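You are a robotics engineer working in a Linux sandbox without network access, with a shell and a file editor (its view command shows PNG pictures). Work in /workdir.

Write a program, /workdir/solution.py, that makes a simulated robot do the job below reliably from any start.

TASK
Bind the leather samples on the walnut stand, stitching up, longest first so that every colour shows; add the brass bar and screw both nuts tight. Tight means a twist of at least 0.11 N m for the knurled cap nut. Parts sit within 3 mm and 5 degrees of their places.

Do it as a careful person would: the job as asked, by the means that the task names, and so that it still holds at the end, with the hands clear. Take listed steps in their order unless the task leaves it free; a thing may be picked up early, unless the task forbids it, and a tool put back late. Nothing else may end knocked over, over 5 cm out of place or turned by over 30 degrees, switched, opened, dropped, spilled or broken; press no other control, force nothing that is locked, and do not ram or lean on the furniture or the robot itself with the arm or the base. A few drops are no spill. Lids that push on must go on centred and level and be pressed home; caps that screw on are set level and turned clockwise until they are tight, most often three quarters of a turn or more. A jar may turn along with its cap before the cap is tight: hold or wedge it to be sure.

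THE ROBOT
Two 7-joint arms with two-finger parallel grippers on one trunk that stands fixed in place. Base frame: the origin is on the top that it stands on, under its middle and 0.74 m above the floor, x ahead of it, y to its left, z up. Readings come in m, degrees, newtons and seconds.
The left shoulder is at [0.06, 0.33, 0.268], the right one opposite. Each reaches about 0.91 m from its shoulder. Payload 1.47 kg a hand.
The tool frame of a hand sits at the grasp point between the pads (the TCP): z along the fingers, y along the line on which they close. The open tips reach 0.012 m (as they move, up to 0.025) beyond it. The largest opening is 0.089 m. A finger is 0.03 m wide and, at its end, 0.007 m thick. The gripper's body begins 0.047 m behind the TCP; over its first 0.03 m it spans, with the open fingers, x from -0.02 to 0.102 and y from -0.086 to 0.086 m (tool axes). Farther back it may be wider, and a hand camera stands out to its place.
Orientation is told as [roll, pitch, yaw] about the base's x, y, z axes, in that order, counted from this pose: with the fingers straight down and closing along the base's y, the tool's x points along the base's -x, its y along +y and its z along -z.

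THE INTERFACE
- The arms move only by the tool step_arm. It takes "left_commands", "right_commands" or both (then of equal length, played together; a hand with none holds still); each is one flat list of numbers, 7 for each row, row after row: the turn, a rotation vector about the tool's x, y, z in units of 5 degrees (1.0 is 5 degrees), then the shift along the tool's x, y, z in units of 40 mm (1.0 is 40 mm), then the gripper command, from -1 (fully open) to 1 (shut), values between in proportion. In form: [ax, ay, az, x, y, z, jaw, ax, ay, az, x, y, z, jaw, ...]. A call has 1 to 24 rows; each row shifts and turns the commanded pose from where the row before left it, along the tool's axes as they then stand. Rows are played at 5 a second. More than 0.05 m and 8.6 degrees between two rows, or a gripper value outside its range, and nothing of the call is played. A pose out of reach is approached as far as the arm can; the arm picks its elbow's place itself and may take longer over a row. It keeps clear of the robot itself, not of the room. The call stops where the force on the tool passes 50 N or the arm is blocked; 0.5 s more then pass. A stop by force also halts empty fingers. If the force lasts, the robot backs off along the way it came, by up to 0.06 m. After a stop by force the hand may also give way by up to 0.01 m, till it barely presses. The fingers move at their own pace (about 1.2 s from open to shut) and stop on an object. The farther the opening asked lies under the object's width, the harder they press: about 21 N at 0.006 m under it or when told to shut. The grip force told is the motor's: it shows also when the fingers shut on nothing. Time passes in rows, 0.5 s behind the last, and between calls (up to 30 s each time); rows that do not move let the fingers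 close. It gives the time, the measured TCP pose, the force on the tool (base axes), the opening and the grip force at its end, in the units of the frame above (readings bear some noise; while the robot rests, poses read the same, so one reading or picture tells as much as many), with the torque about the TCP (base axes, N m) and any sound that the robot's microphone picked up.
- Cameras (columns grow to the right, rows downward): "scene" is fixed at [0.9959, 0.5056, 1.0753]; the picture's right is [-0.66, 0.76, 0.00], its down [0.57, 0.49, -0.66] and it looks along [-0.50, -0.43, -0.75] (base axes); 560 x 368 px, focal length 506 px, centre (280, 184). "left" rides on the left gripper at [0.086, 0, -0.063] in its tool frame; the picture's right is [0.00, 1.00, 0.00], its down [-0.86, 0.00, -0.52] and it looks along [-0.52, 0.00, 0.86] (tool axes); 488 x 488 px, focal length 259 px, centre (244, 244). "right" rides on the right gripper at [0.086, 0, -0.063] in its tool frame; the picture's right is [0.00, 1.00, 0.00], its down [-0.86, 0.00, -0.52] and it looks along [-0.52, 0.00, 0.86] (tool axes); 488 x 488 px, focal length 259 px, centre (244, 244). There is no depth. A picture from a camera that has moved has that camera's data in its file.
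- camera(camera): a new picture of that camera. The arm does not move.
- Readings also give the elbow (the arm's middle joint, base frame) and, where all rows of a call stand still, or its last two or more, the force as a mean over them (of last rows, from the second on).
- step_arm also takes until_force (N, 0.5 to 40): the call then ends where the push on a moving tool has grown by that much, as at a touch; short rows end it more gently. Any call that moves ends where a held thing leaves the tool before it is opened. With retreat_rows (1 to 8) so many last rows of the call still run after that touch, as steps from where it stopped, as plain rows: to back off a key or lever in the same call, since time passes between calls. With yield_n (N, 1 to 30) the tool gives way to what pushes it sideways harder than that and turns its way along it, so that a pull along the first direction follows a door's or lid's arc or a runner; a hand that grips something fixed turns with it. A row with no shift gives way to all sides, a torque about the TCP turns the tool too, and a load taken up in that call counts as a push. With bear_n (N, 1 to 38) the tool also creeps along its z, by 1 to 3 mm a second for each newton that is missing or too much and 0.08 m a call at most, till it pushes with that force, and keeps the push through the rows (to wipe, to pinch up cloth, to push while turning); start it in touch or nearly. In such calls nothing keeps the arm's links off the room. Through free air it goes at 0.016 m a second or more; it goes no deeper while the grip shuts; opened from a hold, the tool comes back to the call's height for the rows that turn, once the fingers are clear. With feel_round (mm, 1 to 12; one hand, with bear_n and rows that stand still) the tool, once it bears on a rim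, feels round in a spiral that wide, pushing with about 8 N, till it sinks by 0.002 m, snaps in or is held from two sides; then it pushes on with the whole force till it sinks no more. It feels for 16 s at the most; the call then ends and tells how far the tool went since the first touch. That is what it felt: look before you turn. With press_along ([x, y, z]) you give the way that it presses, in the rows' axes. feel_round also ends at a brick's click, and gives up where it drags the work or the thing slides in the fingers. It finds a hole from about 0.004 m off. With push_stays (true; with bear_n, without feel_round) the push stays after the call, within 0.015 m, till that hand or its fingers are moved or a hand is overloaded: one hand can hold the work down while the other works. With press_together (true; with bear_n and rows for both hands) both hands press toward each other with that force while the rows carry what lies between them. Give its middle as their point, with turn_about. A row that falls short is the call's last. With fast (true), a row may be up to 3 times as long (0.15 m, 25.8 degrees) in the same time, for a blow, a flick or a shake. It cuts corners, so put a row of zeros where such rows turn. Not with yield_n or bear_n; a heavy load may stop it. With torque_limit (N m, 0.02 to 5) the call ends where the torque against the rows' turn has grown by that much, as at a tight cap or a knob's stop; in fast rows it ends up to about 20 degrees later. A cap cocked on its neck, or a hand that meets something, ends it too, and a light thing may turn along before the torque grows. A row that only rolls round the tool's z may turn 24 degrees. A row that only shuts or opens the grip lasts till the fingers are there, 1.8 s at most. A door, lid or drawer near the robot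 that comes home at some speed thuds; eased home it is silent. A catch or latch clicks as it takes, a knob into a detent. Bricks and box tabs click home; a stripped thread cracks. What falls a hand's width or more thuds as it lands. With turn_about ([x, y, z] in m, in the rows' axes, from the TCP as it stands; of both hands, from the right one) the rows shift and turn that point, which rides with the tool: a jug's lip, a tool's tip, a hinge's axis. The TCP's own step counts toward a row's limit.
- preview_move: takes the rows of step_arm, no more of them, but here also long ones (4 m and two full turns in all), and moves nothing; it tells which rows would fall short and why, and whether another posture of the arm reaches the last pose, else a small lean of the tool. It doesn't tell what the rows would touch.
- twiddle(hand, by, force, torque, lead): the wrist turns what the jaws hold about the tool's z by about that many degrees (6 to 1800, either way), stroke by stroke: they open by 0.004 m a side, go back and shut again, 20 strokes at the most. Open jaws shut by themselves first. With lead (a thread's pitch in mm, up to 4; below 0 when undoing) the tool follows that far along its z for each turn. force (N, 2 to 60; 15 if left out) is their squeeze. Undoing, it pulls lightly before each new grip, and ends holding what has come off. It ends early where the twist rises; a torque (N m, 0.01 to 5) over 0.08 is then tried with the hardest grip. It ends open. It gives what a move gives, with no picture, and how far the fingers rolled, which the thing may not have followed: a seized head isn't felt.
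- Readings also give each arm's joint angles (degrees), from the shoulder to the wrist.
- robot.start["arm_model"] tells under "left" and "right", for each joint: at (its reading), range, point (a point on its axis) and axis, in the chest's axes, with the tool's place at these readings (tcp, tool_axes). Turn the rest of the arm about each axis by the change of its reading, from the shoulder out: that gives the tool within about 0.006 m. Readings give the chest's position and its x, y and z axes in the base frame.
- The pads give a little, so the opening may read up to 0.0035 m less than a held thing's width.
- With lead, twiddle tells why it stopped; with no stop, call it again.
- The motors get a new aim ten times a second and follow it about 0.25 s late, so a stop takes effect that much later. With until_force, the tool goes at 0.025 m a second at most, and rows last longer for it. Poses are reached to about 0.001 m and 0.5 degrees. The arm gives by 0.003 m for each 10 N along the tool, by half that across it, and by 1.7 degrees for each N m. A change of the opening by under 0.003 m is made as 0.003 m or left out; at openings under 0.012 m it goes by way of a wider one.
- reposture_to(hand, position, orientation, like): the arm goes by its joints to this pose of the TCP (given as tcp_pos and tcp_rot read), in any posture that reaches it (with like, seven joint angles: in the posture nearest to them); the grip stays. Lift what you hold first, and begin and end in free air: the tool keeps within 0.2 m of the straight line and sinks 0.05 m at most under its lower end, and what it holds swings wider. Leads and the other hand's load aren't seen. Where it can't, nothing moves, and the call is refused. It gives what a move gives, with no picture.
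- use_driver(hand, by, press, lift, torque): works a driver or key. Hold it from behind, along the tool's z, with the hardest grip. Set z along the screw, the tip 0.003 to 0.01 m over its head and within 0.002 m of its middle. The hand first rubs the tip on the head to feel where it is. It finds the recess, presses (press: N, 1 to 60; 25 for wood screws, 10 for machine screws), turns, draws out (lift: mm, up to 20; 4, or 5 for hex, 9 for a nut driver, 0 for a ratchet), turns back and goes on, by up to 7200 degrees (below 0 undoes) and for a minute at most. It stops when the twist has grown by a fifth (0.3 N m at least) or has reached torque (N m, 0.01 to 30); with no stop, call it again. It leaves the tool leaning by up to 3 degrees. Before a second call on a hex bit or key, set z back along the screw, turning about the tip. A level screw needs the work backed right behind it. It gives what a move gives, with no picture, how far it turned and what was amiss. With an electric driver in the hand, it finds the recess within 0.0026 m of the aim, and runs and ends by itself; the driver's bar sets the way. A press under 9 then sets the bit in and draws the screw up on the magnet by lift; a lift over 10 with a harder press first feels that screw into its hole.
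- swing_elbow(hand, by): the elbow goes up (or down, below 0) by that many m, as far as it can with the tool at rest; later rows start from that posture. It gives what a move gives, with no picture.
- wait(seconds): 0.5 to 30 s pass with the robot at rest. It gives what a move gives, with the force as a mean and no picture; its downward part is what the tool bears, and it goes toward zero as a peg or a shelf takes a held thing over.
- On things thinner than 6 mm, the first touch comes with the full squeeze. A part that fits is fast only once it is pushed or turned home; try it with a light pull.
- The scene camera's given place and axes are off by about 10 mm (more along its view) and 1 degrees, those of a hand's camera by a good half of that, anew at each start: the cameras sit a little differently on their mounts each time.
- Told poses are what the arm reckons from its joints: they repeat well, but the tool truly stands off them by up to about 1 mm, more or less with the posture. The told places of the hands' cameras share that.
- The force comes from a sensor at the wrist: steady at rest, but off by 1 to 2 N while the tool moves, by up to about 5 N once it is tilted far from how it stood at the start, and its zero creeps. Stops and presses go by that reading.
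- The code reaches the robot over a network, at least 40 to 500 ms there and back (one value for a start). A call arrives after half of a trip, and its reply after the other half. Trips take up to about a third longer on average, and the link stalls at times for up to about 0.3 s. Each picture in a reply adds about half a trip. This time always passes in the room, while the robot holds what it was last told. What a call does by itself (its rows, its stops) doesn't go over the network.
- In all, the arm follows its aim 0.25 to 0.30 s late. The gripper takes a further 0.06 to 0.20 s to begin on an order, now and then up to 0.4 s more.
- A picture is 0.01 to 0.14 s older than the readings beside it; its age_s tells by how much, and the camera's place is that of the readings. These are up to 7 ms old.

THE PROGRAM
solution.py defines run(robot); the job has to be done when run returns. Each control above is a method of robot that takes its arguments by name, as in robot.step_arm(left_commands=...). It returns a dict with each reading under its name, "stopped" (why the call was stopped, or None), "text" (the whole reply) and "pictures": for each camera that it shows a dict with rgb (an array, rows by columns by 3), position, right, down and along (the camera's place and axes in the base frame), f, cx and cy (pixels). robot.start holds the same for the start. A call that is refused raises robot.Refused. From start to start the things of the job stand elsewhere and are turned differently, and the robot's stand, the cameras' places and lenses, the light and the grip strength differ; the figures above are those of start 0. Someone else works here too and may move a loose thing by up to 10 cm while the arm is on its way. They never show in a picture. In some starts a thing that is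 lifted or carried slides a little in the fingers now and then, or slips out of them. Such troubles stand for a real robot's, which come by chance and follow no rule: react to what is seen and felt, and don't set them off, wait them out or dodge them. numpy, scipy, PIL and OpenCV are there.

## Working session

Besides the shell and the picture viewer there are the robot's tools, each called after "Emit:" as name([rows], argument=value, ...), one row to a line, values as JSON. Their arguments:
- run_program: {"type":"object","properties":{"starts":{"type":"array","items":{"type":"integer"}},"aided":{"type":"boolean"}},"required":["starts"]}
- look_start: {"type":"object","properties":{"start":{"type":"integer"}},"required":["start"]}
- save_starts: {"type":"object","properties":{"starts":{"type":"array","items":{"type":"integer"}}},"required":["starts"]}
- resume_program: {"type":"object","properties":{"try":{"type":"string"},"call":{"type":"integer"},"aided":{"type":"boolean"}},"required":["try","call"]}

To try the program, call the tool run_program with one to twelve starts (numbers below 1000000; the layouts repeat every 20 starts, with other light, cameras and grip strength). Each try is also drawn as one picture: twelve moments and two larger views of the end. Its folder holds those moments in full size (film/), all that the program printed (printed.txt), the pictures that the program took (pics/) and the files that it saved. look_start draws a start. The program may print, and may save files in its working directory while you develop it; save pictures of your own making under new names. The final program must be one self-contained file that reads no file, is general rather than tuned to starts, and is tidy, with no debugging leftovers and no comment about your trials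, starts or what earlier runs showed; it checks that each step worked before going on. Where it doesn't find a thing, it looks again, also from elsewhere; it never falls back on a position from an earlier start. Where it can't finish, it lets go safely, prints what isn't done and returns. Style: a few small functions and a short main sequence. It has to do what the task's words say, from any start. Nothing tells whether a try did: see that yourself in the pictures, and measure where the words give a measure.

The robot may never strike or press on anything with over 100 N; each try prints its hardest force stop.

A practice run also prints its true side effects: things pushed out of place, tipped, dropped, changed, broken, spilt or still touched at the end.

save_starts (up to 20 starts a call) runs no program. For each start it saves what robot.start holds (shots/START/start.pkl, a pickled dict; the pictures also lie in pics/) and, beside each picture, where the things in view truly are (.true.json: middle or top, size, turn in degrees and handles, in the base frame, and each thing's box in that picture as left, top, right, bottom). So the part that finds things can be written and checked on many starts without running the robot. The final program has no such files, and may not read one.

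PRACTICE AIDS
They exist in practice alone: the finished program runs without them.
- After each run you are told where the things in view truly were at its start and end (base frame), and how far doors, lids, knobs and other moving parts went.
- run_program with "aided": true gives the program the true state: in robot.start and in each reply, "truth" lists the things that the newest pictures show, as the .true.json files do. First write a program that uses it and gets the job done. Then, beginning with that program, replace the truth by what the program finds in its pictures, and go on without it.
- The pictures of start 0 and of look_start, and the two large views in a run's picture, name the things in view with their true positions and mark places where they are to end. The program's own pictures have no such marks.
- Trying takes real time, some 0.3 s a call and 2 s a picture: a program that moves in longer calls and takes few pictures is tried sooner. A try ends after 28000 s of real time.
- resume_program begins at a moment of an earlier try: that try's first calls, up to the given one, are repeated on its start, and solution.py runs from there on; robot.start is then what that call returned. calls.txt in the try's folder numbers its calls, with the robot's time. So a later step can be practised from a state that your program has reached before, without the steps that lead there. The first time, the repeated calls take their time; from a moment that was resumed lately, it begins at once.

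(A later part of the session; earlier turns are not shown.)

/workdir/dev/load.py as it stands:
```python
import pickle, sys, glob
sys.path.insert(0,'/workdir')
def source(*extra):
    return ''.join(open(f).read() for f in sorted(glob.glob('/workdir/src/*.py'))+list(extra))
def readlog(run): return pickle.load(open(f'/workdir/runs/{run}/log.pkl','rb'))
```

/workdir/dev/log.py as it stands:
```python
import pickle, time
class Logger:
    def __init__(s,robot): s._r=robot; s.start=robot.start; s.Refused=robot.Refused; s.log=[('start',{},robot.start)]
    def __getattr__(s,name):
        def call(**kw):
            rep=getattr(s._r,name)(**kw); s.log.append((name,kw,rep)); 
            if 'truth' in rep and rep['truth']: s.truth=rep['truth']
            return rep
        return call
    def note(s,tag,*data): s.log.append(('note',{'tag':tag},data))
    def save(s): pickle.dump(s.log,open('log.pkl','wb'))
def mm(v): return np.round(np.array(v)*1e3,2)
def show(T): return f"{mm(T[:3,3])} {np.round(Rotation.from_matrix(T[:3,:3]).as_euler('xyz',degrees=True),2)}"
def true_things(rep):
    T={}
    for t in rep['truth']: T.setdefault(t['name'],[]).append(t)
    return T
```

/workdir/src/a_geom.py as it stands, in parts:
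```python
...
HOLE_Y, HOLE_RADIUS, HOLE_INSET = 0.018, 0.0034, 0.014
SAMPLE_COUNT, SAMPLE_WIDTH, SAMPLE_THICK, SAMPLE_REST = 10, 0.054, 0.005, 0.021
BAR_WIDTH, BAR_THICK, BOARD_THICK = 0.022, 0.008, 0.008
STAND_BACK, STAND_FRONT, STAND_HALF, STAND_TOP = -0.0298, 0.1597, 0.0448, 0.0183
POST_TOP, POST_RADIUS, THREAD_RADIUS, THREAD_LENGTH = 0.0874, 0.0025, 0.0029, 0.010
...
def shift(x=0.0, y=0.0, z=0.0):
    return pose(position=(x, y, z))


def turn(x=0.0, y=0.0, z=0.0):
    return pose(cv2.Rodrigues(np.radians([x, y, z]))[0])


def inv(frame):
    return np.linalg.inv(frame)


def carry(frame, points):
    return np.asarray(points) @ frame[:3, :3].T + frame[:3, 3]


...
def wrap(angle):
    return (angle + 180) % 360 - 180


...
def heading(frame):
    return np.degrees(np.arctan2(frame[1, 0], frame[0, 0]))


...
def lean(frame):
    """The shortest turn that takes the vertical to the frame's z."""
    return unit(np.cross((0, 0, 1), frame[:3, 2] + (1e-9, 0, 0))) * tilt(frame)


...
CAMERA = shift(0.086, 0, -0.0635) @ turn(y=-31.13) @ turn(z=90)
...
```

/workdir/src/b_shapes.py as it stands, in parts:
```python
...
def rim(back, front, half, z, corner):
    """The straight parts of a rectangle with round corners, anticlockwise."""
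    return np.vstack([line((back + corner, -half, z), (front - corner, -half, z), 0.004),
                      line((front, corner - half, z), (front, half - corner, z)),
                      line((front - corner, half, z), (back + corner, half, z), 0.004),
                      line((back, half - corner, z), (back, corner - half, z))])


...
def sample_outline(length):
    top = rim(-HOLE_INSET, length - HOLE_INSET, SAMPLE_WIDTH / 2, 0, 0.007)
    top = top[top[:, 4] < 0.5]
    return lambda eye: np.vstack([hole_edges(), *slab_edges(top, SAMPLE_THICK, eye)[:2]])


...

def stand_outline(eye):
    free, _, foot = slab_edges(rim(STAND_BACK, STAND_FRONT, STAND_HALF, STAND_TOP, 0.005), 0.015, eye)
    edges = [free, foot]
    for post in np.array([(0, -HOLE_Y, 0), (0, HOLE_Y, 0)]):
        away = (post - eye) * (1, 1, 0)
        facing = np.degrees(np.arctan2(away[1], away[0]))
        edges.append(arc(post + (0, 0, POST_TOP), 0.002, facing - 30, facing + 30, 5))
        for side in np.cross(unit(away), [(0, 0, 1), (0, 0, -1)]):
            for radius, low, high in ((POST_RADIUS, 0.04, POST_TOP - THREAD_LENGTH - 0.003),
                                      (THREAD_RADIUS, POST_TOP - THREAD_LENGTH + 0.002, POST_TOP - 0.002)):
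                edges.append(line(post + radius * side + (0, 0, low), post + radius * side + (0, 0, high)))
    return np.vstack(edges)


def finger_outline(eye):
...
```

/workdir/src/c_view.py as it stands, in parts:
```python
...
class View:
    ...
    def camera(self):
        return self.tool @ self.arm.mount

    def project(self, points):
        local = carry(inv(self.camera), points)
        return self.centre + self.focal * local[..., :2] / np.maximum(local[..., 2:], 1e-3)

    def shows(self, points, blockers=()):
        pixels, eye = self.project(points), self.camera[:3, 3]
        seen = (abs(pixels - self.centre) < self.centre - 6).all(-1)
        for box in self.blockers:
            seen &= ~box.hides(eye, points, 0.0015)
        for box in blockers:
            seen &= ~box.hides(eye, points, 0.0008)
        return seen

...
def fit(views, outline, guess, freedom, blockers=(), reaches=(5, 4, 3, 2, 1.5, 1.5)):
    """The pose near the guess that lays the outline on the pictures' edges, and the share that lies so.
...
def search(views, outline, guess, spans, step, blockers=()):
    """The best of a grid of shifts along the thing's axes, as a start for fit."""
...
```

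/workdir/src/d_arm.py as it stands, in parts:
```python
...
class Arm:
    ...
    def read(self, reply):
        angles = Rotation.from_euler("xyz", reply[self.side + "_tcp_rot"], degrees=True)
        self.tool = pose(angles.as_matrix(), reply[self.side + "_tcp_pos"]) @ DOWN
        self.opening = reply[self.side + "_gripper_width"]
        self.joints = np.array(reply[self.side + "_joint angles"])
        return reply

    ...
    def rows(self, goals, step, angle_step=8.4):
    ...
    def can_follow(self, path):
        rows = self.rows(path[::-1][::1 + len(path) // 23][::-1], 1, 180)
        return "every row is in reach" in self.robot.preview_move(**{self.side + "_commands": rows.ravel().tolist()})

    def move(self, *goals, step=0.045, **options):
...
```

Emit:
run_program(starts=[20,28,34,39], aided=true)

```text
start 20: the program crashed; ended at 149 s after 86 calls; force stops 0; side effects: none; picture: runs/017_start20/film.png
truly, at the start (base frame, m): walnut sample stand middle [0.293, 0.058, 0.044], turned 94.0 degrees; black leather sample middle [0.254, 0.242, 0.019], turned 91.0 degrees; red leather sample middle [0.253, -0.066, 0.019], turned 86.0 degrees; blue leather sample middle [0.235, -0.229, 0.019], turned 86.0 degrees; brown leather sample middle [0.238, 0.16, 0.019], turned 91.0 degrees; green leather sample middle [0.23, -0.146, 0.019], turned 86.0 degrees; orange leather sample middle [0.394, -0.159, 0.019], turned 86.0 degrees; grey leather sample middle [0.401, 0.162, 0.019], turned 91.0 degrees; yellow leather sample middle [0.397, -0.241, 0.019], turned 86.0 degrees; pink leather sample middle [0.414, -0.078, 0.019], turned 86.0 degrees; cream leather sample middle [0.414, 0.244, 0.019], turned 91.0 degrees; brass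 binding bar middle [0.095, 0.075, 0.004], turned 69.0 degrees; knurled cap nut middle [0.445, 0.375, 0.009], turned 2.0 degrees; knurled cap nut middle [0.389, 0.367, 0.009], turned 173.0 degrees; short divider middle [0.391, -0.328, 0.025], turned -180.0 degrees; short divider middle [0.391, -0.37, 0.025], turned -180.0 degrees
truly, at the end (base frame, m): walnut sample stand middle [0.293, 0.058, 0.044], turned 94.0 degrees; black leather sample middle [0.254, 0.242, 0.019], turned 91.0 degrees; red leather sample middle [0.253, -0.066, 0.019], turned 86.0 degrees; blue leather sample middle [0.235, -0.229, 0.019], turned 86.0 degrees; brown leather sample middle [0.238, 0.16, 0.019], turned 91.0 degrees; green leather sample middle [0.23, -0.146, 0.019], turned 86.0 degrees; orange leather sample middle [0.394, -0.159, 0.019], turned 86.0 degrees; grey leather sample middle [0.401, 0.162, 0.019], turned 91.0 degrees; yellow leather sample middle [0.397, -0.241, 0.019], turned 86.0 degrees; pink leather sample middle [0.414, -0.078, 0.019], turned 86.0 degrees; cream leather sample middle [0.414, 0.244, 0.019], turned 91.0 degrees; brass binding bar middle [0.095, 0.075, 0.004], turned 69.0 degrees; knurled cap nut middle [0.445, 0.375, 0.009], turned 2.0 degrees; knurled cap nut middle [0.389, 0.367, 0.009], turned 173.0 degrees; long divider middle [0.416, -0.62, 0.025], turned 90.0 degrees; letter n type middle [0.287, 0.577, 0.02], turned 90.0 degrees
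[0.095, 0.075, 0.004] [('r', 1, 0.15, 20, 0), ('r', 1, 0.27, 60, 0), ('r', 1, 0.27, 60, 0)]
[0.445, 0.375, 0.009] [('r', 1, 0.15, 20, 0), ('r', 1, 0.27, 60, 0), ('l', 1, 0.27, 60, 3)]
[0.389, 0.367, 0.009] [('l', 1, 0.15, 20, 0), ('l', 1, 0.27, 60, 0), ('l', 1, 0.27, 60, 0)]
Traceback (most recent call last):
  File "solution.py", line 485, in run
    try: main(robot)
         ~~~~^^^^^^^
  File "solution.py", line 533, in main
    print(robot.preview_move(left_commands=rows.ravel().tolist())[:300])
          ~~~~~~~~~~~~~~~~~~~~~~~~~~~~~~~~~~~~~~~~~~~~~~~~~~~~~~~^^^^^^
KeyError: slice(None, 300, None)

start 28: the program crashed; ended at 126 s after 74 calls; force stops 0; side effects: none; picture: runs/017_start28/film.png
truly, at the start (base frame, m): walnut sample stand middle [0.288, 0.046, 0.044], turned 87.0 degrees; black leather sample middle [0.243, 0.243, 0.019], turned 86.0 degrees; red leather sample middle [0.226, -0.094, 0.019], turned 89.0 degrees; blue leather sample middle [0.219, -0.258, 0.019], turned 89.0 degrees; brown leather sample middle [0.221, 0.162, 0.019], turned 86.0 degrees; green leather sample middle [0.209, -0.176, 0.019], turned 89.0 degrees; orange leather sample middle [0.373, -0.177, 0.019], turned 89.0 degrees; grey leather sample middle [0.384, 0.152, 0.019], turned 86.0 degrees; yellow leather sample middle [0.381, -0.259, 0.019], turned 89.0 degrees; pink leather sample middle [0.388, -0.095, 0.019], turned 89.0 degrees; cream leather sample middle [0.403, 0.233, 0.019], turned 86.0 degrees; brass binding bar middle [0.09, 0.164, 0.004], turned 49.0 degrees; knurled cap nut middle [0.177, 0.392, 0.007], turned 111.0 degrees; knurled cap nut middle [0.443, 0.34, 0.015], turned -131.0 degrees; sample board middle [0.311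, 0.239, 0.008], turned 86.0 degrees; short divider middle [0.391, -0.328, 0.025], turned -180.0 degrees
truly, at the end (base frame, m): walnut sample stand middle [0.288, 0.046, 0.044], turned 87.0 degrees; black leather sample middle [0.243, 0.243, 0.019], turned 86.0 degrees; red leather sample middle [0.226, -0.094, 0.019], turned 89.0 degrees; blue leather sample middle [0.219, -0.258, 0.019], turned 89.0 degrees; brown leather sample middle [0.221, 0.162, 0.019], turned 86.0 degrees; green leather sample middle [0.209, -0.176, 0.019], turned 89.0 degrees; orange leather sample middle [0.373, -0.177, 0.019], turned 89.0 degrees; grey leather sample middle [0.384, 0.152, 0.019], turned 86.0 degrees; yellow leather sample middle [0.381, -0.259, 0.019], turned 89.0 degrees; pink leather sample middle [0.388, -0.095, 0.019], turned 89.0 degrees; cream leather sample middle [0.403, 0.233, 0.019], turned 86.0 degrees; brass binding bar middle [0.09, 0.164, 0.004], turned 49.0 degrees; knurled cap nut middle [0.177, 0.392, 0.007], turned 111.0 degrees; knurled cap nut middle [0.443, 0.34, 0.015], turned -131.0 degrees; long divider middle [0.416, -0.62, 0.025], turned 90.0 degrees; letter n type middle [0.287, 0.577, 0.02], turned 90.0 degrees
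[0.09, 0.164, 0.004] [('r', 1, 0.15, 20, 0), ('r', 1, 0.27, 60, 0), ('no view', 40)]
[0.177, 0.392, 0.007] [('r', 1, 0.15, 20, 0), ('no view', 62)]
[0.443, 0.34, 0.015] [('r', 1, 0.15, 20, 0), ('l', 1, 0.2, 60, 3), ('l', 1, 0.2, 60, 0)]
Traceback (most recent call last):
  File "solution.py", line 485, in run
    try: main(robot)
         ~~~~^^^^^^^
  File "solution.py", line 533, in main
    print(robot.preview_move(left_commands=rows.ravel().tolist())[:300])
          ~~~~~~~~~~~~~~~~~~~~~~~~~~~~~~~~~~~~~~~~~~~~~~~~~~~~~~~^^^^^^
KeyError: slice(None, 300, None)

start 34: the program crashed; ended at 145 s after 86 calls; force stops 0; side effects: none; picture: runs/017_start34/film.png
truly, at the start (base frame, m): walnut sample stand middle [0.36, 0.049, 0.044], turned -91.0 degrees; black leather sample middle [0.228, 0.245, 0.019], turned 90.0 degrees; red leather sample middle [0.248, -0.074, 0.019], turned 88.0 degrees; blue leather sample middle [0.236, -0.238, 0.019], turned 88.0 degrees; brown leather sample middle [0.211, 0.163, 0.019], turned 90.0 degrees; green leather sample middle [0.228, -0.155, 0.019], turned 88.0 degrees; orange leather sample middle [0.392, -0.161, 0.019], turned 88.0 degrees; grey leather sample middle [0.375, 0.163, 0.019], turned 90.0 degrees; yellow leather sample middle [0.399, -0.244, 0.019], turned 88.0 degrees; pink leather sample middle [0.409, -0.08, 0.019], turned 88.0 degrees; cream leather sample middle [0.388, 0.245, 0.019], turned 90.0 degrees; brass binding bar middle [0.22, 0.38, 0.008], turned 33.0 degrees; knurled cap nut middle [0.47, 0.245, 0.007], turned -143.0 degrees; knurled cap nut middle [0.017, 0.256, 0.007], turned 98.0 degrees; short divider middle [0.391, -0.328, 0.025], turned -180.0 degrees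; short divider middle [0.391, -0.37, 0.025], turned -180.0 degrees
truly, at the end (base frame, m): walnut sample stand middle [0.36, 0.049, 0.044], turned -91.0 degrees; black leather sample middle [0.228, 0.245, 0.019], turned 90.0 degrees; red leather sample middle [0.248, -0.074, 0.019], turned 88.0 degrees; blue leather sample middle [0.236, -0.238, 0.019], turned 88.0 degrees; brown leather sample middle [0.211, 0.163, 0.019], turned 90.0 degrees; green leather sample middle [0.228, -0.155, 0.019], turned 88.0 degrees; orange leather sample middle [0.392, -0.161, 0.019], turned 88.0 degrees; grey leather sample middle [0.375, 0.163, 0.019], turned 90.0 degrees; yellow leather sample middle [0.399, -0.244, 0.019], turned 88.0 degrees; pink leather sample middle [0.409, -0.08, 0.019], turned 88.0 degrees; cream leather sample middle [0.388, 0.245, 0.019], turned 90.0 degrees; brass binding bar middle [0.22, 0.38, 0.008], turned 33.0 degrees; knurled cap nut middle [0.47, 0.245, 0.007], turned -143.0 degrees; knurled cap nut middle [0.017, 0.256, 0.007], turned 98.0 degrees; long divider middle [0.416, -0.62, 0.025], turned 90.0 degrees; letter n type middle [0.287, 0.577, 0.02], turned 90.0 degrees
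[0.22, 0.38, 0.008] [('r', 1, 0.15, 20, 0), ('l', 1, 0.27, 60, 3), ('no view', 46)]
[0.47, 0.245, 0.007] [('r', 1, 0.15, 20, 4), ('r', 1, 0.27, 60, 0), ('l', 1, 0.27, 60, 2)]
[0.017, 0.256, 0.007] [('r', 3, 0.27, 60, 4), ('no view', 132)]
Traceback (most recent call last):
  File "solution.py", line 485, in run
    try: main(robot)
         ~~~~^^^^^^^
  File "solution.py", line 533, in main
    print(robot.preview_move(left_commands=rows.ravel().tolist())[:300])
          ~~~~~~~~~~~~~~~~~~~~~~~~~~~~~~~~~~~~~~~~~~~~~~~~~~~~~~~^^^^^^
KeyError: slice(None, 300, None)

start 39: the program crashed; ended at 170 s after 89 calls; force stops 0; side effects: none; picture: runs/017_start39/film.png
truly, at the start (base frame, m): walnut sample stand middle [0.305, 0.055, 0.044], turned 86.0 degrees; black leather sample middle [0.228, 0.245, 0.019], turned 90.0 degrees; red leather sample middle [0.219, -0.072, 0.019], turned 95.0 degrees; blue leather sample middle [0.229, -0.236, 0.019], turned 95.0 degrees; brown leather sample middle [0.211, 0.163, 0.019], turned 90.0 degrees; green leather sample middle [0.21, -0.155, 0.019], turned 95.0 degrees; orange leather sample middle [0.374, -0.14, 0.019], turned 95.0 degrees; grey leather sample middle [0.375, 0.163, 0.019], turned 90.0 degrees; yellow leather sample middle [0.39, -0.221, 0.019], turned 95.0 degrees; pink leather sample middle [0.38, -0.058, 0.019], turned 95.0 degrees; cream leather sample middle [0.388, 0.245, 0.019], turned 90.0 degrees; brass binding bar middle [0.456, 0.331, 0.011], turned -179.0 degrees; knurled cap nut middle [0.054, 0.087, 0.007], turned -67.0 degrees; knurled cap nut middle [0.461, 0.253, 0.011], turned -104.0 degrees; short divider middle [0.391, -0.328, 0.025], turned -180.0 degrees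; short divider middle [0.391, -0.37, 0.025], turned -180.0 degrees
truly, at the end (base frame, m): walnut sample stand middle [0.305, 0.055, 0.044], turned 86.0 degrees; black leather sample middle [0.228, 0.245, 0.019], turned 90.0 degrees; red leather sample middle [0.219, -0.072, 0.019], turned 95.0 degrees; blue leather sample middle [0.229, -0.236, 0.019], turned 95.0 degrees; brown leather sample middle [0.211, 0.163, 0.019], turned 90.0 degrees; green leather sample middle [0.21, -0.155, 0.019], turned 95.0 degrees; orange leather sample middle [0.374, -0.14, 0.019], turned 95.0 degrees; grey leather sample middle [0.375, 0.163, 0.019], turned 90.0 degrees; yellow leather sample middle [0.39, -0.221, 0.019], turned 95.0 degrees; pink leather sample middle [0.38, -0.058, 0.019], turned 95.0 degrees; cream leather sample middle [0.388, 0.245, 0.019], turned 90.0 degrees; brass binding bar middle [0.456, 0.331, 0.011], turned -179.0 degrees; knurled cap nut middle [0.054, 0.087, 0.007], turned -67.0 degrees; knurled cap nut middle [0.461, 0.253, 0.011], turned -104.0 degrees; long divider middle [0.416, -0.62, 0.025], turned 90.0 degrees; letter n type middle [0.287, 0.577, 0.02], turned 90.0 degrees
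[0.456, 0.331, 0.011] [('r', 1, 0.15, 20, 0), ('l', 1, 0.27, 60, 3), ('l', 1, 0.27, 60, 0)]
[0.054, 0.087, 0.007] [('r', 1, 0.15, 20, 5), ('l', 1, 0.27, 60, 2), ('no view', 22)]
[0.461, 0.253, 0.011] [('l', 1, 0.15, 20, 0), ('l', 1, 0.27, 60, 0), ('l', 1, 0.27, 60, 2)]
Traceback (most recent call last):
  File "solution.py", line 485, in run
    try: main(robot)
         ~~~~^^^^^^^
  File "solution.py", line 533, in main
    print(robot.preview_move(left_commands=rows.ravel().tolist())[:300])
          ~~~~~~~~~~~~~~~~~~~~~~~~~~~~~~~~~~~~~~~~~~~~~~~~~~~~~~~^^^^^^
KeyError: slice(None, 300, None)
```

```bash
cd /workdir; python3 - <<'EOF'
import re
s=open('src/d_arm.py').read()
s=s.replace('''        return "every row is in reach" in self.robot.preview_move(**{self.side + "_commands": rows.ravel().tolist()})
''','''        reply = self.robot.preview_move(**{self.side + "_commands": rows.ravel().tolist()})
        return "every row is in reach" in reply["text"]
''')
open('src/d_arm.py','w').write(s)
EOF
cat >> dev/load.py <<'EOF'
import numpy as np
class FakeRobot:
    def __init__(s,start): s.start=start
def replay(run, G):
    """arms, list of (tag, view, truth)"""
    log=readlog(run); robot=FakeRobot(log[0][2]); arms={s:G['Arm'](robot,s) for s in ('left','right')}; out=[]
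    for i,(n,kw,rep) in enumerate(log):
        if n=='note': continue
        if 'left_tcp_pos' in rep and n!='preview_move':
            for a in arms.values(): a.read(rep)
        if n=='camera' and kw['camera']!='scene':
            side=kw['camera']; v=G['View'](rep['pictures'][side],arms[side]); v.index=i
            tag=log[i+1][1]['tag'] if i+1<len(log) and log[i+1][0]=='note' else None
            v.rgb=rep['pictures'][side]['rgb']
            out.append((tag,v,rep.get('truth')))
    return arms,out
def montage(ims,n,path='/workdir/m.png'):
    import cv2
    ims=[np.dstack([i]*3) if i.ndim==2 else i for i in ims]
    while len(ims)%n: ims.append(ims[0]*0)
    cv2.imwrite(path,np.vstack([np.hstack(ims[k:k+n]) for k in range(0,len(ims),n)]).astype(np.uint8)[...,::-1])
RUNS=['016_start0','016_start8','016_start9','016_start14','017_start20','017_start28','017_start34','017_start39']
EOF
cat > /tmp/p1.py <<'EOF'
import sys; sys.path.insert(0,'/workdir/dev')
from load import *
exec(source())
ims=[]
for run in RUNS[2:8]:
    arms,V=replay(run,globals())
    v=V[0][1]
    sm=cv2.medianBlur(v.image,5)
    lg=np.log(sm+12)
    lg=cv2.GaussianBlur(lg,(0,0),0.7)
    lum=lg.mean(2,keepdims=True); f=np.dstack([lum,2*(lg-lum)])
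    g=np.sqrt((cv2.Sobel(f,cv2.CV_32F,1,0)**2+cv2.Sobel(f,cv2.CV_32F,0,1)**2).sum(2))/8
    ims.append(np.clip(g*255/0.06,0,255))
montage(ims,3)
EOF
python3 /tmp/p1.py
```

```text
(no output)
```

View /workdir/m.png

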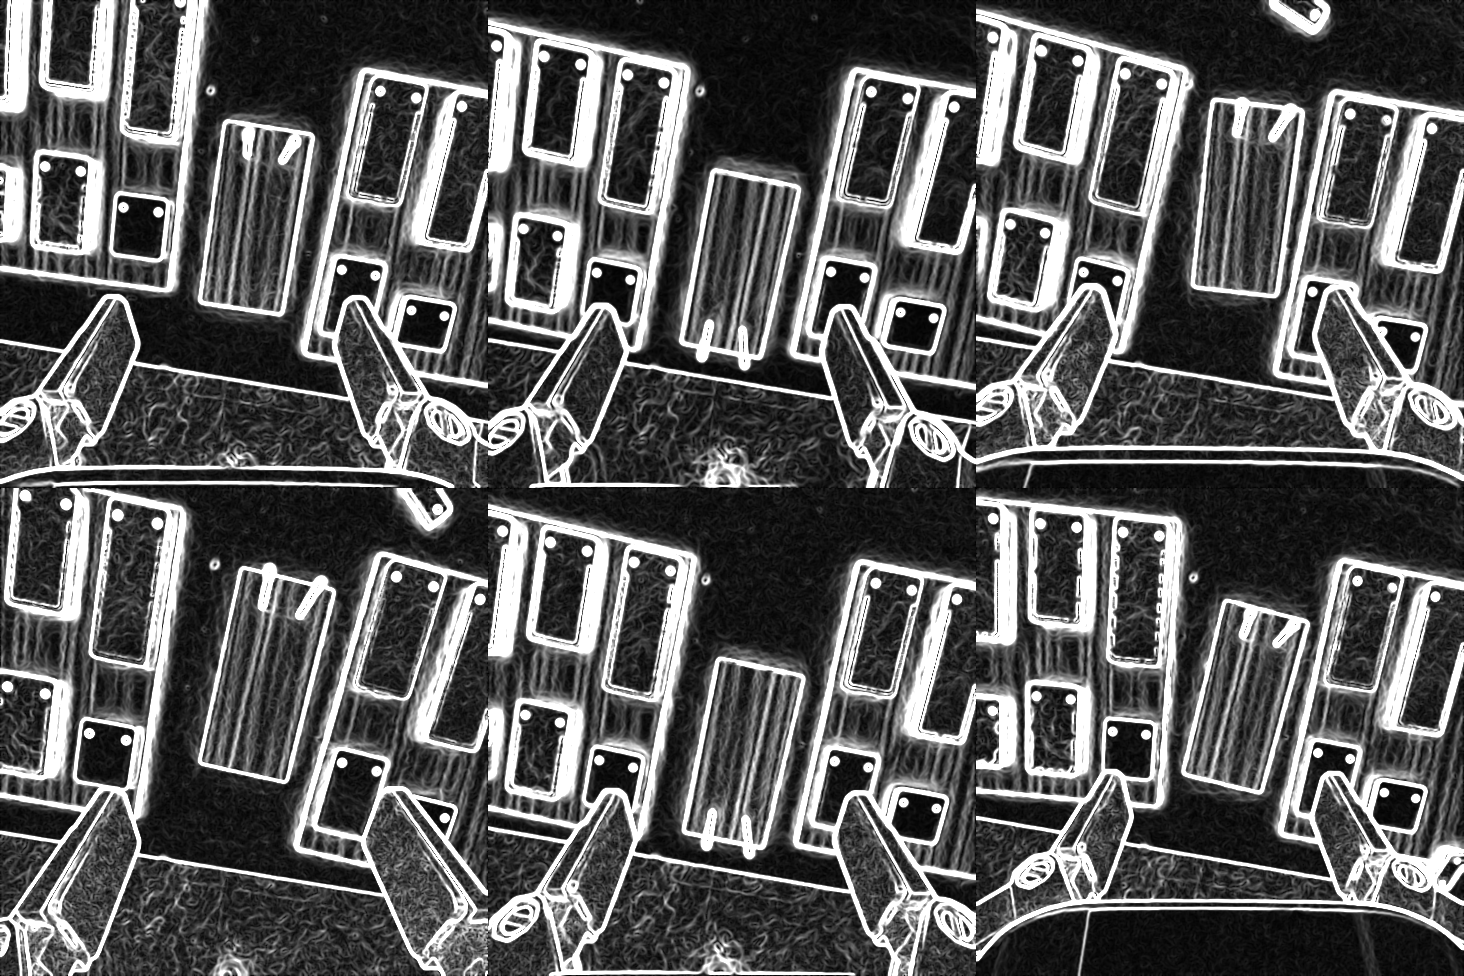

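```bash
cd /workdir; ls runs/008_start2/pics | tail -5; ls runs/008_start2/film; python3 - <<'EOF'
import sys; sys.path.insert(0,'dev')
from load import *
exec(source())
import json,glob
fs=sorted(glob.glob('runs/010_start2/pics/*.png'))+sorted(glob.glob('runs/008_start2/pics/*.png'))[-3:]
print(len(fs))
ims=[cv2.imread(f)[...,::-1] for f in fs if 'scene' not in f]
montage(ims[:6]+ims[-3:],3)
EOF
```

```text
263_left.png
270_left.json
270_left.png
284_left.json
284_left.png
00_0s.png
01_18s.png
02_41s.png
03_58s.png
04_81s.png
05_99s.png
06_125s.png
07_148s.png
08_184s.png
09_217s.png
10_268s.png
11_301s.png
21
```

View /workdir/m.png

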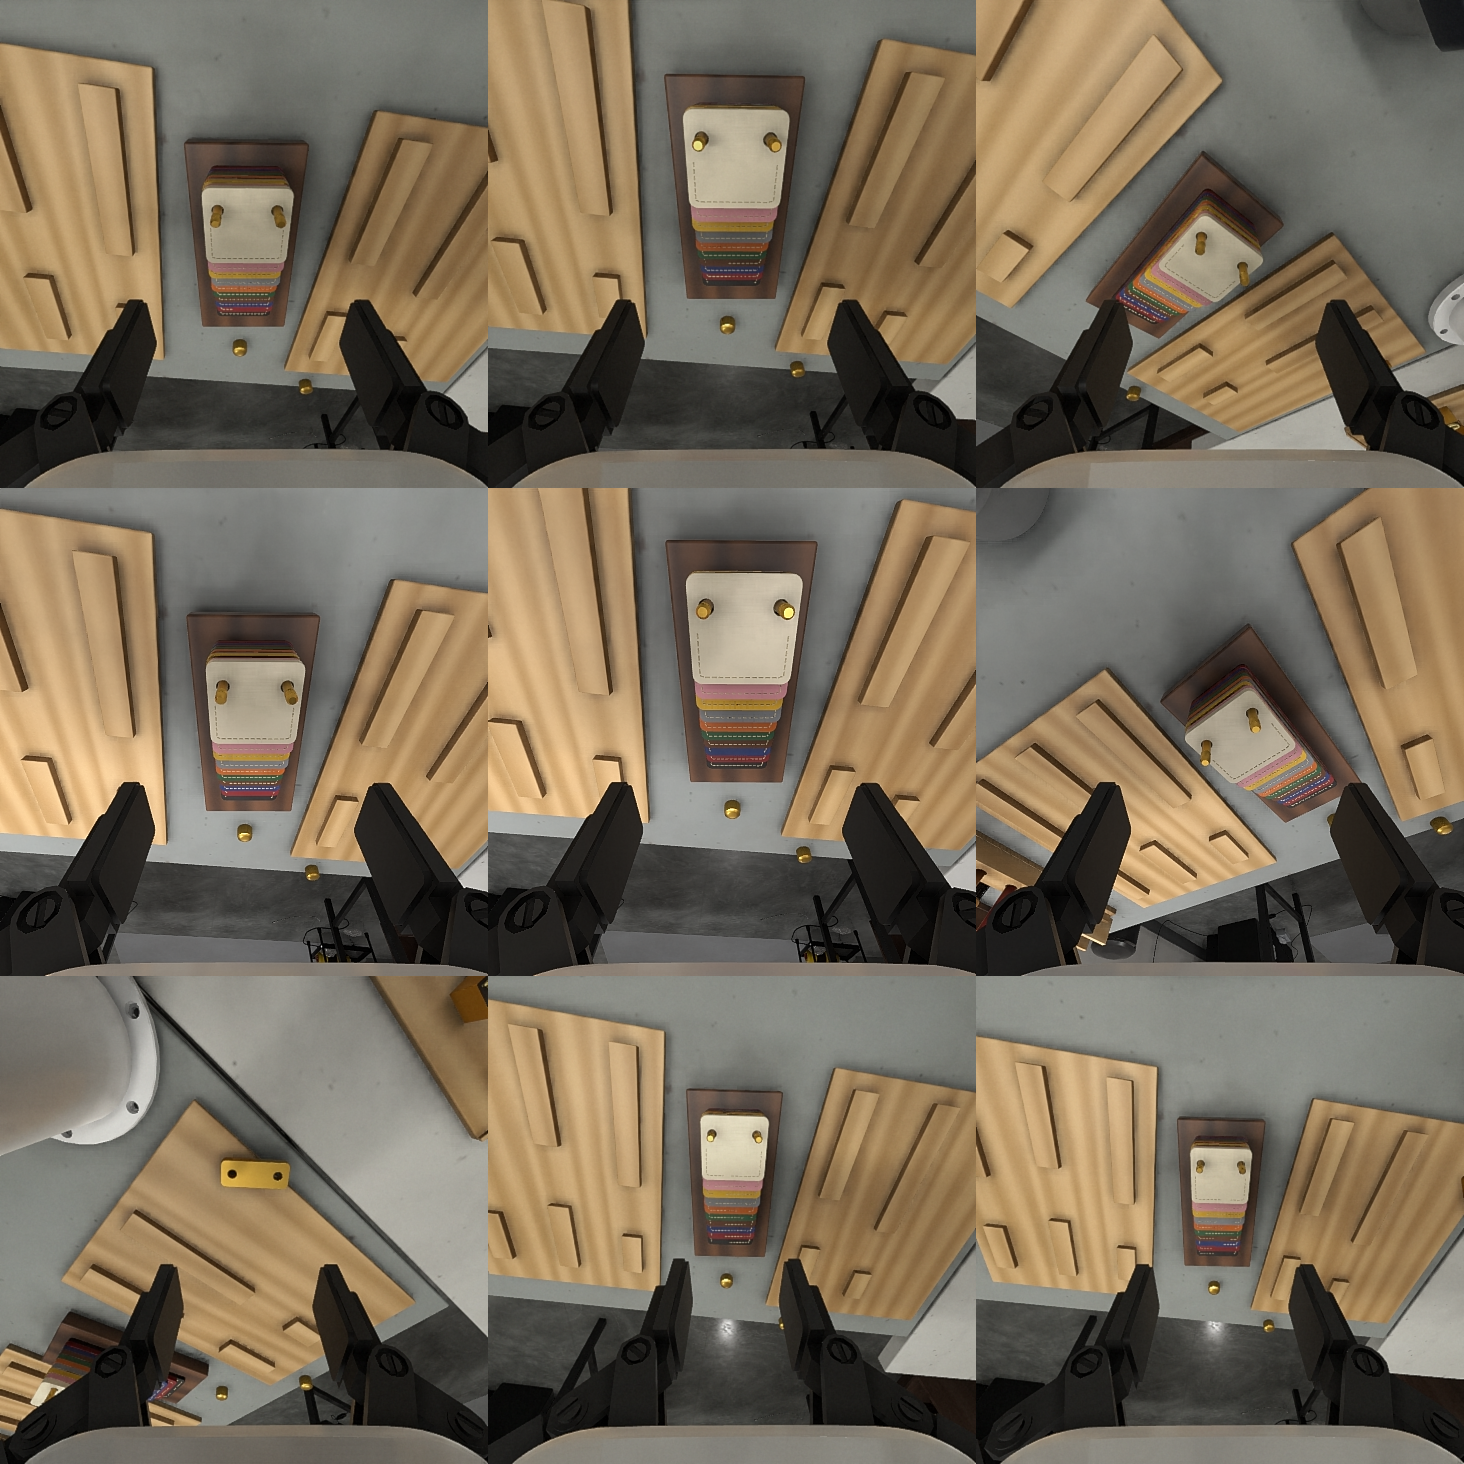

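```bash
cd /workdir; python3 - <<'EOF'
s=open('src/a_geom.py').read()
s=s.replace('''SAMPLE_COUNT, SAMPLE_WIDTH, SAMPLE_THICK, SAMPLE_REST = 10, 0.054, 0.005, 0.021
BAR_WIDTH, BAR_THICK, BOARD_THICK = 0.022, 0.008, 0.008
''','''SAMPLE_LENGTHS = np.linspace(0.152, 0.053, 10)
SAMPLE_WIDTH, SAMPLE_THICK, SAMPLE_REST = 0.054, 0.005, 0.021
BAR_WIDTH, BAR_THICK = 0.022, 0.008
BOARD_LENGTH, BOARD_WIDTH, BOARD_THICK = 0.31, 0.232, 0.008
''')
open('src/a_geom.py','w').write(s)
s=open('src/c_view.py').read()
s=s.replace('''    def shows(self''','''    def rays(self, pixels):
        return np.c_[(pixels - self.centre) / self.focal, np.ones(len(pixels))] @ self.camera[:3, :3].T

    def on_level(self, pixels, z):
        rays, eye = self.rays(pixels), self.camera[:3, 3]
        return eye + rays * (z - eye[2]) / np.minimum(rays[:, 2:], -0.1)

    def shows(self''')
open('src/c_view.py','w').write(s)
s=open('src/b_shapes.py').read()
s=s.replace('''def stand_outline''','''def board_outline(eye):
    return rim(-BOARD_LENGTH / 2, BOARD_LENGTH / 2, BOARD_WIDTH / 2, BOARD_THICK, 0.004)[::2]


def stand_outline''')
open('src/b_shapes.py','w').write(s)
EOF
cat > src/e_find.py <<'EOF'
# ---------------------------------------------------------------- finding things

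def patches(view):
    """The convex outlines of a picture's evenly coloured areas."""
    plain = cv2.morphologyEx(view.image, cv2.MORPH_OPEN, np.ones((3, 3)))
    shades = cv2.GaussianBlur(np.log(plain + 12), (0, 0), 0.7)
    slope = np.linalg.norm(np.gradient(2 * shades - 1.4 * shades.mean(2, keepdims=True), axis=(0, 1)), axis=(0, 3))
    for limit in (0.02, 0.035, 0.06):
        _, seeds = cv2.connectedComponents((slope < limit).astype(np.uint8), connectivity=4)
        areas = np.bincount(seeds.ravel())
        grown = cv2.watershed(plain.astype(np.uint8), seeds)
        for label in 1 + np.flatnonzero(areas[1:] > 400):
            yield cv2.convexHull(cv2.findNonZero((grown == label).astype(np.uint8)))[:, 0].astype(float)


def rectangles(views, z):
    """The middle, length and width of the patches that are rectangles at this height, each way round."""
    found = []
    for view in views:
        for patch in patches(view):
            points = view.on_level(patch, z)[:, :2].astype(np.float32)
            middle, size, angle = cv2.minAreaRect(points)
            if cv2.contourArea(points) > 0.85 * size[0] * size[1]:
                found += [(shift(*middle, z) @ turn(z=angle + 90 * k), np.roll(size, k)) for k in range(4)]
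    return found


def best_fit(views, outline, guesses, freedom, blockers=()):
    tried, best = [], (None, 0.0)
    for guess in guesses:
        if all(abs(guess - other)[:3, 3].max() > 0.002 or abs(guess - other).max() > 0.05 for other in tried):
            tried.append(guess)
            best = max(best, fit(views, outline, guess, freedom, blockers), key=lambda result: result[1])
    return best


def find_stand(views):
    guesses = [middle @ shift(-(STAND_FRONT + STAND_BACK) / 2, 0, -STAND_TOP) for middle, size in rectangles(views, STAND_TOP)
               if abs(size - (STAND_FRONT - STAND_BACK, 2 * STAND_HALF)).max() < 0.02]
    return best_fit(views, stand_outline, guesses, (0, 0, 3, 0.005, 0.005, 0.003))


def find_samples(views):
    found = rectangles(views, SAMPLE_REST)
    for length in SAMPLE_LENGTHS:
        guesses = [middle @ shift(HOLE_INSET - length / 2) for middle, size in found
                   if abs(size - (length, SAMPLE_WIDTH)).max() < 0.008]
        yield best_fit(views, sample_outline(length), guesses, (0.5, 0.5, 3, 0.005, 0.005, 0.003))


def find_board(views, middles):
    """The board under these samples."""
    yaw = np.median([heading(middle) % 180 - 180 * (heading(middle) % 180 > 90) for middle in middles])
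    guess = shift(*np.mean(middles, 0)[:2, 3]) @ turn(z=yaw)
    guess = search(views, board_outline, guess, (0.04, 0.06, 0), 0.002)
    return fit(views, board_outline, guess, (0, 0, 1, 0.005, 0.005, 0))


def fit_mount(arm, views, freedom, span=0.0):
    """Places the hand's camera by the open fingers, which show in each of its pictures."""
    own = [copy.copy(view) for view in views]
    for view in own:
        view.tool, view.blockers = np.eye(4), []
    guess = search(own, finger_outline, np.eye(4), (span,) * 3, 0.0012)
    arm.mount = inv(fit(own, finger_outline, guess, (*freedom, 0.01, 0.01, 0.01))[0]) @ arm.mount


def level_mount(arm, views, stand, blockers):
    """Turns the hand's camera until the stand is level in its pictures."""
    stand = search(views, stand_outline, stand, (0.006, 0.006, 0), 0.001, blockers)
    for _ in range(2):
        leaning, _ = fit(views, stand_outline, stand, (2, 2, 3, 0.005, 0.005, 0.005), blockers)
        arm.mount = turn(*-views[0].tool[:3, :3].T @ lean(leaning)) @ arm.mount
        fit_mount(arm, views, (0, 0, 0.6))
    return fit(views, stand_outline, stand, (0, 0, 3, 0.005, 0.005, 0.005), blockers)


EOF
cat > /tmp/p2.py <<'EOF'
import sys,time; sys.path.insert(0,'/workdir/dev')
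from load import *
exec(source('/workdir/dev/log.py'))
import pickle
cal={}
for run in RUNS:
    arms,V=replay(run,globals()); L=arms['left']; R=arms['right']
    sv=[v for t,v,_ in V if t=='survey']; T={}
    for t,v,tr in V[:6]:
        for x in tr: T[x['name']]=x
    t0=time.time()
    fit_mount(L,sv[:3],(.6,.6,.6),0.018); t1=time.time()
    stand,q=find_stand(sv); t2=time.time()
    st=[v for t,v,_ in V if t=='stand']
    s2,q2=level_mount(L,st[:3],stand,[])
    fit_mount(R,st[3:],(.6,.6,.6),0.018); s3,q3=level_mount(R,st[3:],s2,[])
    t=T['walnut sample stand']; true=shift(*t['centre'][:2])@turn(z=t['yaw']-90)@shift(-0.065)
    print(run,'stand',mm((inv(true)@stand)[:3,3]),round(q,2),mm((inv(true)@s2)[:3,3]),round(q2,2),mm((inv(true)@s3)[:3,3]),round(q3,2))
    t3=time.time(); S=list(find_samples(sv)); t4=time.time()
    out=[]; mids=[]
    for Ln,(f,q) in zip(SAMPLE_LENGTHS,S):
        t=[t for t in T.values() if 'leather' in t['name'] and abs(t['size'][1]-Ln)<0.002][0]
        if f is None: out.append(t['name'][:5]+' NONE'); continue
        m=f@shift(Ln/2-HOLE_INSET); mids.append(m)
        out.append(f"{t['name'][:3]} {np.linalg.norm(m[:2,3]-t['centre'][:2])*1e3:.1f}/{(m[2,3]-0.021)*1e3:.1f}/{wrap(heading(f)-t['yaw']+90):.0f}/{q:.2f}")
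    print('   ',' '.join(out))
    B=[]
    for side in (1,-1):
        b,q=find_board(sv,[m for m in mids if side*(m[1,3]-s2[1,3])>0]); B.append(b)
        blk=S[0][0] if side>0 else S[1][0]
        print('    board',show(inv(blk)@b),round(q,2))
    print('    times',np.round([t1-t0,t2-t1,t4-t3,time.time()-t4],1))
    cal[run]=dict(left=L.mount,right=R.mount,stand=s2,samples=[f for f,q in S],boards=B)
pickle.dump(cal,open('/workdir/dev/cal.pkl','wb'))
EOF
python3 /tmp/p2.py
```

```text
016_start0 stand [ 0.29  0.2  -0.4 ] 0.73 [ 0.07  1.13 -0.59] 0.81 [0.27 0.57 0.45] 0.81
    bla 0.8/-1.5/-0/0.86 red 307.9/-1.5/5/0.85 blu 388.6/-0.8/5/0.83 bro 0.6/-0.7/-1/0.87 gre 0.3/0.3/-0/0.79 ora 0.3/-0.1/-1/0.85 gre 0.9/-0.9/-0/0.86 yel 1.1/-0.1/-0/0.88 pin 164.8/-0.0/-0/0.87 cre 0.8/-0.7/-0/0.86
    board [129.13  -1.38 -19.43] [ 0.06 -0.07  0.09] 0.45
    board [ 123.32 -396.19  -19.98] [ 0.08 -0.08 -5.26] 0.6
    times [0.7 1.2 3.3 0.2]
016_start8 stand [ 1.13 -0.7  -0.25] 0.85 [-0.28 -1.05  0.42] 0.88 [-0.41 -0.79  0.2 ] 0.82
    bla 0.3/-0.2/0/0.94 red 337.6/-0.2/-3/0.93 blu 164.0/0.2/1/0.90 bro 0.6/-0.2/0/0.92 gre 0.3/0.2/1/0.93 ora 169.2/0.3/1/0.91 gre 1.0/-0.2/0/0.91 yel 1.0/0.5/0/0.89 pin 0.6/0.4/0/0.89 cre 0.7/0.2/0/0.87
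    board [ 1.2951e+02  3.0000e-02 -2.0880e+01] [-0.03  0.09  0.  ] 0.55
    board [ 143.95 -415.62  -20.8 ] [-0.01  0.07  2.99] 0.66
    times [0.5 0.8 2.9 0.2]
016_start9 stand [ 0.95  1.03 -0.15] 0.74 [0.27 0.45 0.23] 0.81 [ 0.27  0.11 -0.04] 0.82
    bla 0.3/-0.6/0/0.91 red 0.7/-0.1/0/0.90 blu 164.2/-0.1/0/0.88 bro 0.7/-0.6/-0/0.80 gre 0.4/0.4/0/0.86 ora 169.2/0.4/0/0.87 gre 319.6/0.5/2/0.85 yel 0.2/-0.5/0/0.82 pin 0.3/0.2/0/0.87 cre 0.9/-0.1/-0/0.71
    board [129.92  -0.39 -20.61] [ 0.1   0.15 -0.03] 0.62
    board [129.38 -81.99 -21.34] [ 0.17  0.17 -0.06] 0.6
    times [0.5 0.8 3.  0.3]
016_start14 stand [1.54 0.66 0.69] 0.65 [ 0.15  0.65 -0.13] 0.75 [0.32 0.04 0.5 ] 0.8
    bla 1.2/0.9/-0/0.81 red 319.6/0.9/2/0.81 blu 163.7/0.4/0/0.75 bro 0.9/0.4/0/0.61 gre 1.0/0.7/0/0.79 ora 0.6/-0.0/0/0.81 gre 324.4/0.0/-2/0.84 yel 407.9/0.3/2/0.77 pin 1.1/-0.0/0/0.72 cre 0.7/0.2/-0/0.73
    board [129.63   0.48 -22.07] [0.05 0.15 0.15] 0.75
    board [ 152.4  -403.49  -22.54] [ 0.06  0.11 -1.96] 0.57
    times [0.5 0.8 2.9 0.3]
017_start20 stand [1.41 1.16 0.2 ] 0.8 [1.19 0.31 0.59] 0.73 [0.44 0.08 0.47] 0.87
    bla 1.0/-0.4/-0/0.88 red 308.8/-0.5/5/0.87 blu 1.0/-1.1/-0/0.83 bro 388.5/-1.2/-5/0.83 gre 1.4/-0.7/-0/0.81 ora 1.5/-0.4/-0/0.78 gre 320.3/-0.3/-5/0.79 yel 1.1/-0.7/-0/0.80 pin 164.4/-0.7/-0/0.79 cre 1.2/0.6/0/0.71
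    board [129.82  -0.35 -20.74] [0.02 0.12 0.02] 0.65
    board [ 123.78 -396.04  -20.8 ] [ 0.02  0.09 -5.26] 0.63
    times [0.5 0.8 3.1 0.2]
017_start28 stand [ 1.79 -0.27 -0.98] 0.8 [-0.2  -0.55 -0.01] 0.89 [-0.23 -0.33  0.76] 0.83
    bla 0.4/-0.4/0/0.94 red 337.9/-0.4/-3/0.95 blu 164.5/-0.1/0/0.91 bro 0.8/-0.2/0/0.94 gre 0.6/0.0/1/0.93 ora 169.6/0.1/1/0.92 gre 0.7/-0.5/0/0.92 yel 0.9/-0.8/0/0.97 pin 0.4/-0.3/0/0.92 cre 0.4/-0.0/0/0.96
    board [ 1.2933e+02 -1.0000e-02 -2.0810e+01] [0.03 0.16 0.06] 0.48
    board [ 143.89 -415.37  -21.19] [0.06 0.13 3.06] 0.62
    times [0.5 0.8 2.7 0.3]
017_start34 stand [ 0.31  0.46 -0.22] 0.83 [0.27 1.22 0.01] 0.75 [0.21 0.12 0.66] 0.72
    bla 0.6/3.4/-0/0.74 red 320.1/3.6/2/0.70 blu 2.1/-2.3/1/0.61 bro 2.0/0.4/0/0.60 gre 320.2/1.1/2/0.65 ora 1.2/-2.4/0/0.66 gre 1.3/0.6/-0/0.76 yel 1.8/-1.5/0/0.81 pin 163.2/-1.6/0/0.85 cre 0.9/2.3/0/0.69
    board [128.21   1.8  -24.62] [-0.18  0.19  0.25] 0.67
    board [ 150.37 -400.66  -23.85] [-0.14  0.11 -1.93] 0.41
    times [0.5 0.7 3.3 0.3]
017_start39 stand [ 1.77  0.21 -0.49] 0.78 [-0.05 -0.29  0.36] 0.84 [-0.33 -0.99 -0.42] 0.82
    bla 0.3/0.1/-0/0.93 red 317.2/0.2/-5/0.91 blu 0.4/0.3/0/0.95 bro 399.3/0.2/5/0.92 gre 318.4/-0.1/-5/0.88 ora 0.5/0.3/0/0.92 gre 0.4/0.1/-0/0.94 yel 0.6/0.5/0/0.93 pin 163.7/0.5/0/0.91 cre 0.8/0.4/0/0.89
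    board [ 1.2987e+02 -7.0000e-02 -2.1200e+01] [0.03 0.06 0.03] 0.78
    board [ 141.47 -479.42  -21.51] [0.03 0.04 5.08] 0.44
    times [0.6 0.8 4.1 0.3]
```

```bash
cd /workdir; cat > /tmp/p3.py <<'EOF'
import sys,time; sys.path.insert(0,'/workdir/dev')
from load import *
exec(source('/workdir/dev/log.py'))
import pickle
cal=pickle.load(open('/workdir/dev/cal.pkl','rb')); ims=[]
for run in RUNS:
    arms,V=replay(run,globals()); L=arms['left']; R=arms['right']; L.mount=cal[run]['left']; R.mount=cal[run]['right']
    print(run,'mount',show(inv(CAMERA)@L.mount),'|',show(inv(CAMERA)@R.mount))
    sv=[v for t,v,_ in V if t=='survey']; T={}
    for t,v,tr in V[:6]:
        for x in tr: T[x['name']]=x
    F=rectangles(sv,SAMPLE_REST); out=[]
    for t in T.values():
        if 'leather' not in t['name']: continue
        e=np.array([size-t['size'][1::-1] for m,size in F if np.linalg.norm(m[:2,3]-t['centre'][:2])<0.008 and abs(wrap(heading(m)-t['yaw']+90))<10 and abs(size[1]-0.054)<0.008])*1e3
        out.append(f"{t['name'][:3]} {len(e)}:{e[:,0].min():.0f},{np.median(e[:,0]):.0f},{e[:,0].max():.0f}" if len(e) else t['name'][:3]+' NONE')
    print('   ',' '.join(out))
    if run in ('017_start34','016_start14','017_start20'):
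        for k in (0,7):
            v=V[k][1]; im=cv2.resize(np.clip(v.rgb*2.0,0,255).astype(np.uint8),None,fx=2,fy=2,interpolation=cv2.INTER_CUBIC)
            P=v.project(carry(v.tool,finger_outline(None)[:,:3]))
            for p in P: cv2.circle(im,tuple(int(round(a*16)) for a in p*2+0.5),12,(0,255,0),-1,cv2.LINE_AA,4)
            ims.append(im[560:900,120:860])
montage(ims,2)
EOF
python3 /tmp/p3.py
```

```text
016_start0 mount [ 3.61 -5.3  -6.97] [-0.31  0.57 -0.03] | [ 6.14  3.06 14.96] [-0.1  -0.51 -0.46]
    bla 8:-6,-2,-1 red 11:-26,-7,-0 blu 3:-7,-7,-1 bro 7:-1,-0,5 gre 6:-7,-3,-0 ora 9:-7,-1,-1 gre 9:-1,-1,-1 yel 4:-7,-1,1 pin 9:-1,-1,-0 cre 12:-4,-1,1
016_start8 mount [ 4.02  2.63 -7.15] [-0.11  0.08 -0.51] | [ 1.81 -3.05 11.15] [ 0.58 -0.19 -0.38]
    bla 8:-7,-4,-1 red 9:-8,-1,0 blu 3:-5,-0,-0 bro 8:-7,0,1 gre 6:-6,-1,0 ora 9:-6,-1,-0 gre 9:-1,-0,0 yel 4:-1,-0,-0 pin 9:-1,-1,0 cre 6:-1,-1,0
016_start9 mount [ 4.22  1.57 -3.52] [ 0.09 -0.36 -0.13] | [-2.59  0.19  5.03] [-0.26 -0.08 -0.5 ]
    bla 7:-8,-5,0 red 8:-22,-10,1 blu 3:-7,-6,0 bro 7:1,1,3 gre 6:-7,-1,4 ora 9:-7,-1,-1 gre 9:-1,-1,0 yel 6:-5,-4,0 pin 12:-1,-1,-0 cre 9:-0,-0,0
016_start14 mount [ 4.53 -3.05 -3.72] [-0.45 -0.49 -0.28] | [8.68 3.02 1.65] [ 0.36  0.23 -0.42]
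    bla 7:-7,-0,2 red 9:-7,-6,-0 blu 3:-5,0,1 bro 7:-4,1,2 gre 4:-6,-3,1 ora 9:-6,-1,-0 gre 12:-6,-1,0 yel 3:-6,-5,-1 pin 9:-1,-0,0 cre 9:-1,0,1
017_start20 mount [ 2.9   6.16 -2.33] [ 0.14 -0.4  -0.15] | [  2.83   1.72 -13.94] [-0.04 -0.2   0.45]
    bla 6:-6,-1,-0 red 9:-8,-6,-0 blu 3:-6,-6,-1 bro 6:-1,-0,1 gre 6:-7,-7,0 ora 8:-6,-1,0 gre 8:-18,-1,-0 yel 3:-6,-5,-0 pin 7:-2,-0,1 cre 6:-1,0,1
017_start28 mount [-3.66  3.7  11.05] [0.33 0.37 0.01] | [0.   0.7  2.03] [ 0.89 -0.06  0.43]
    bla 6:-5,-1,-0 red 7:-6,-0,0 blu 3:-6,-1,-1 bro 8:-12,1,1 gre 6:-7,-3,1 ora 9:-6,-1,-0 gre 12:-1,-1,0 yel 4:-1,-0,0 pin 9:-1,-1,0 cre 9:-4,-1,0
017_start34 mount [-2.75 -0.65 -2.37] [ 0.11  0.37 -0.7 ] | [-4.25  2.74 -8.56] [ 0.18  0.83 -0.04]
    bla 6:-6,-5,1 red 9:-7,-5,-0 blu 3:-6,-1,-1 bro 8:-5,1,4 gre 6:-7,-2,0 ora 9:-7,-2,-0 gre 9:-1,-1,-0 yel 3:-6,-1,-1 pin 9:-2,-1,1 cre 12:-0,0,2
017_start39 mount [ -1.88   5.66 -13.99] [ 0.35  0.26 -0.54] | [ 5.05 -0.74 -9.45] [-0.3  -0.49  0.34]
    bla 9:-8,-0,1 red 7:-1,0,2 blu 3:-6,-2,0 bro 7:-3,1,5 gre 9:-1,0,0 ora 9:-2,-1,-0 gre 9:-13,-1,-0 yel 3:-6,-2,-1 pin 12:-1,-1,0 cre 9:-0,0,1
```

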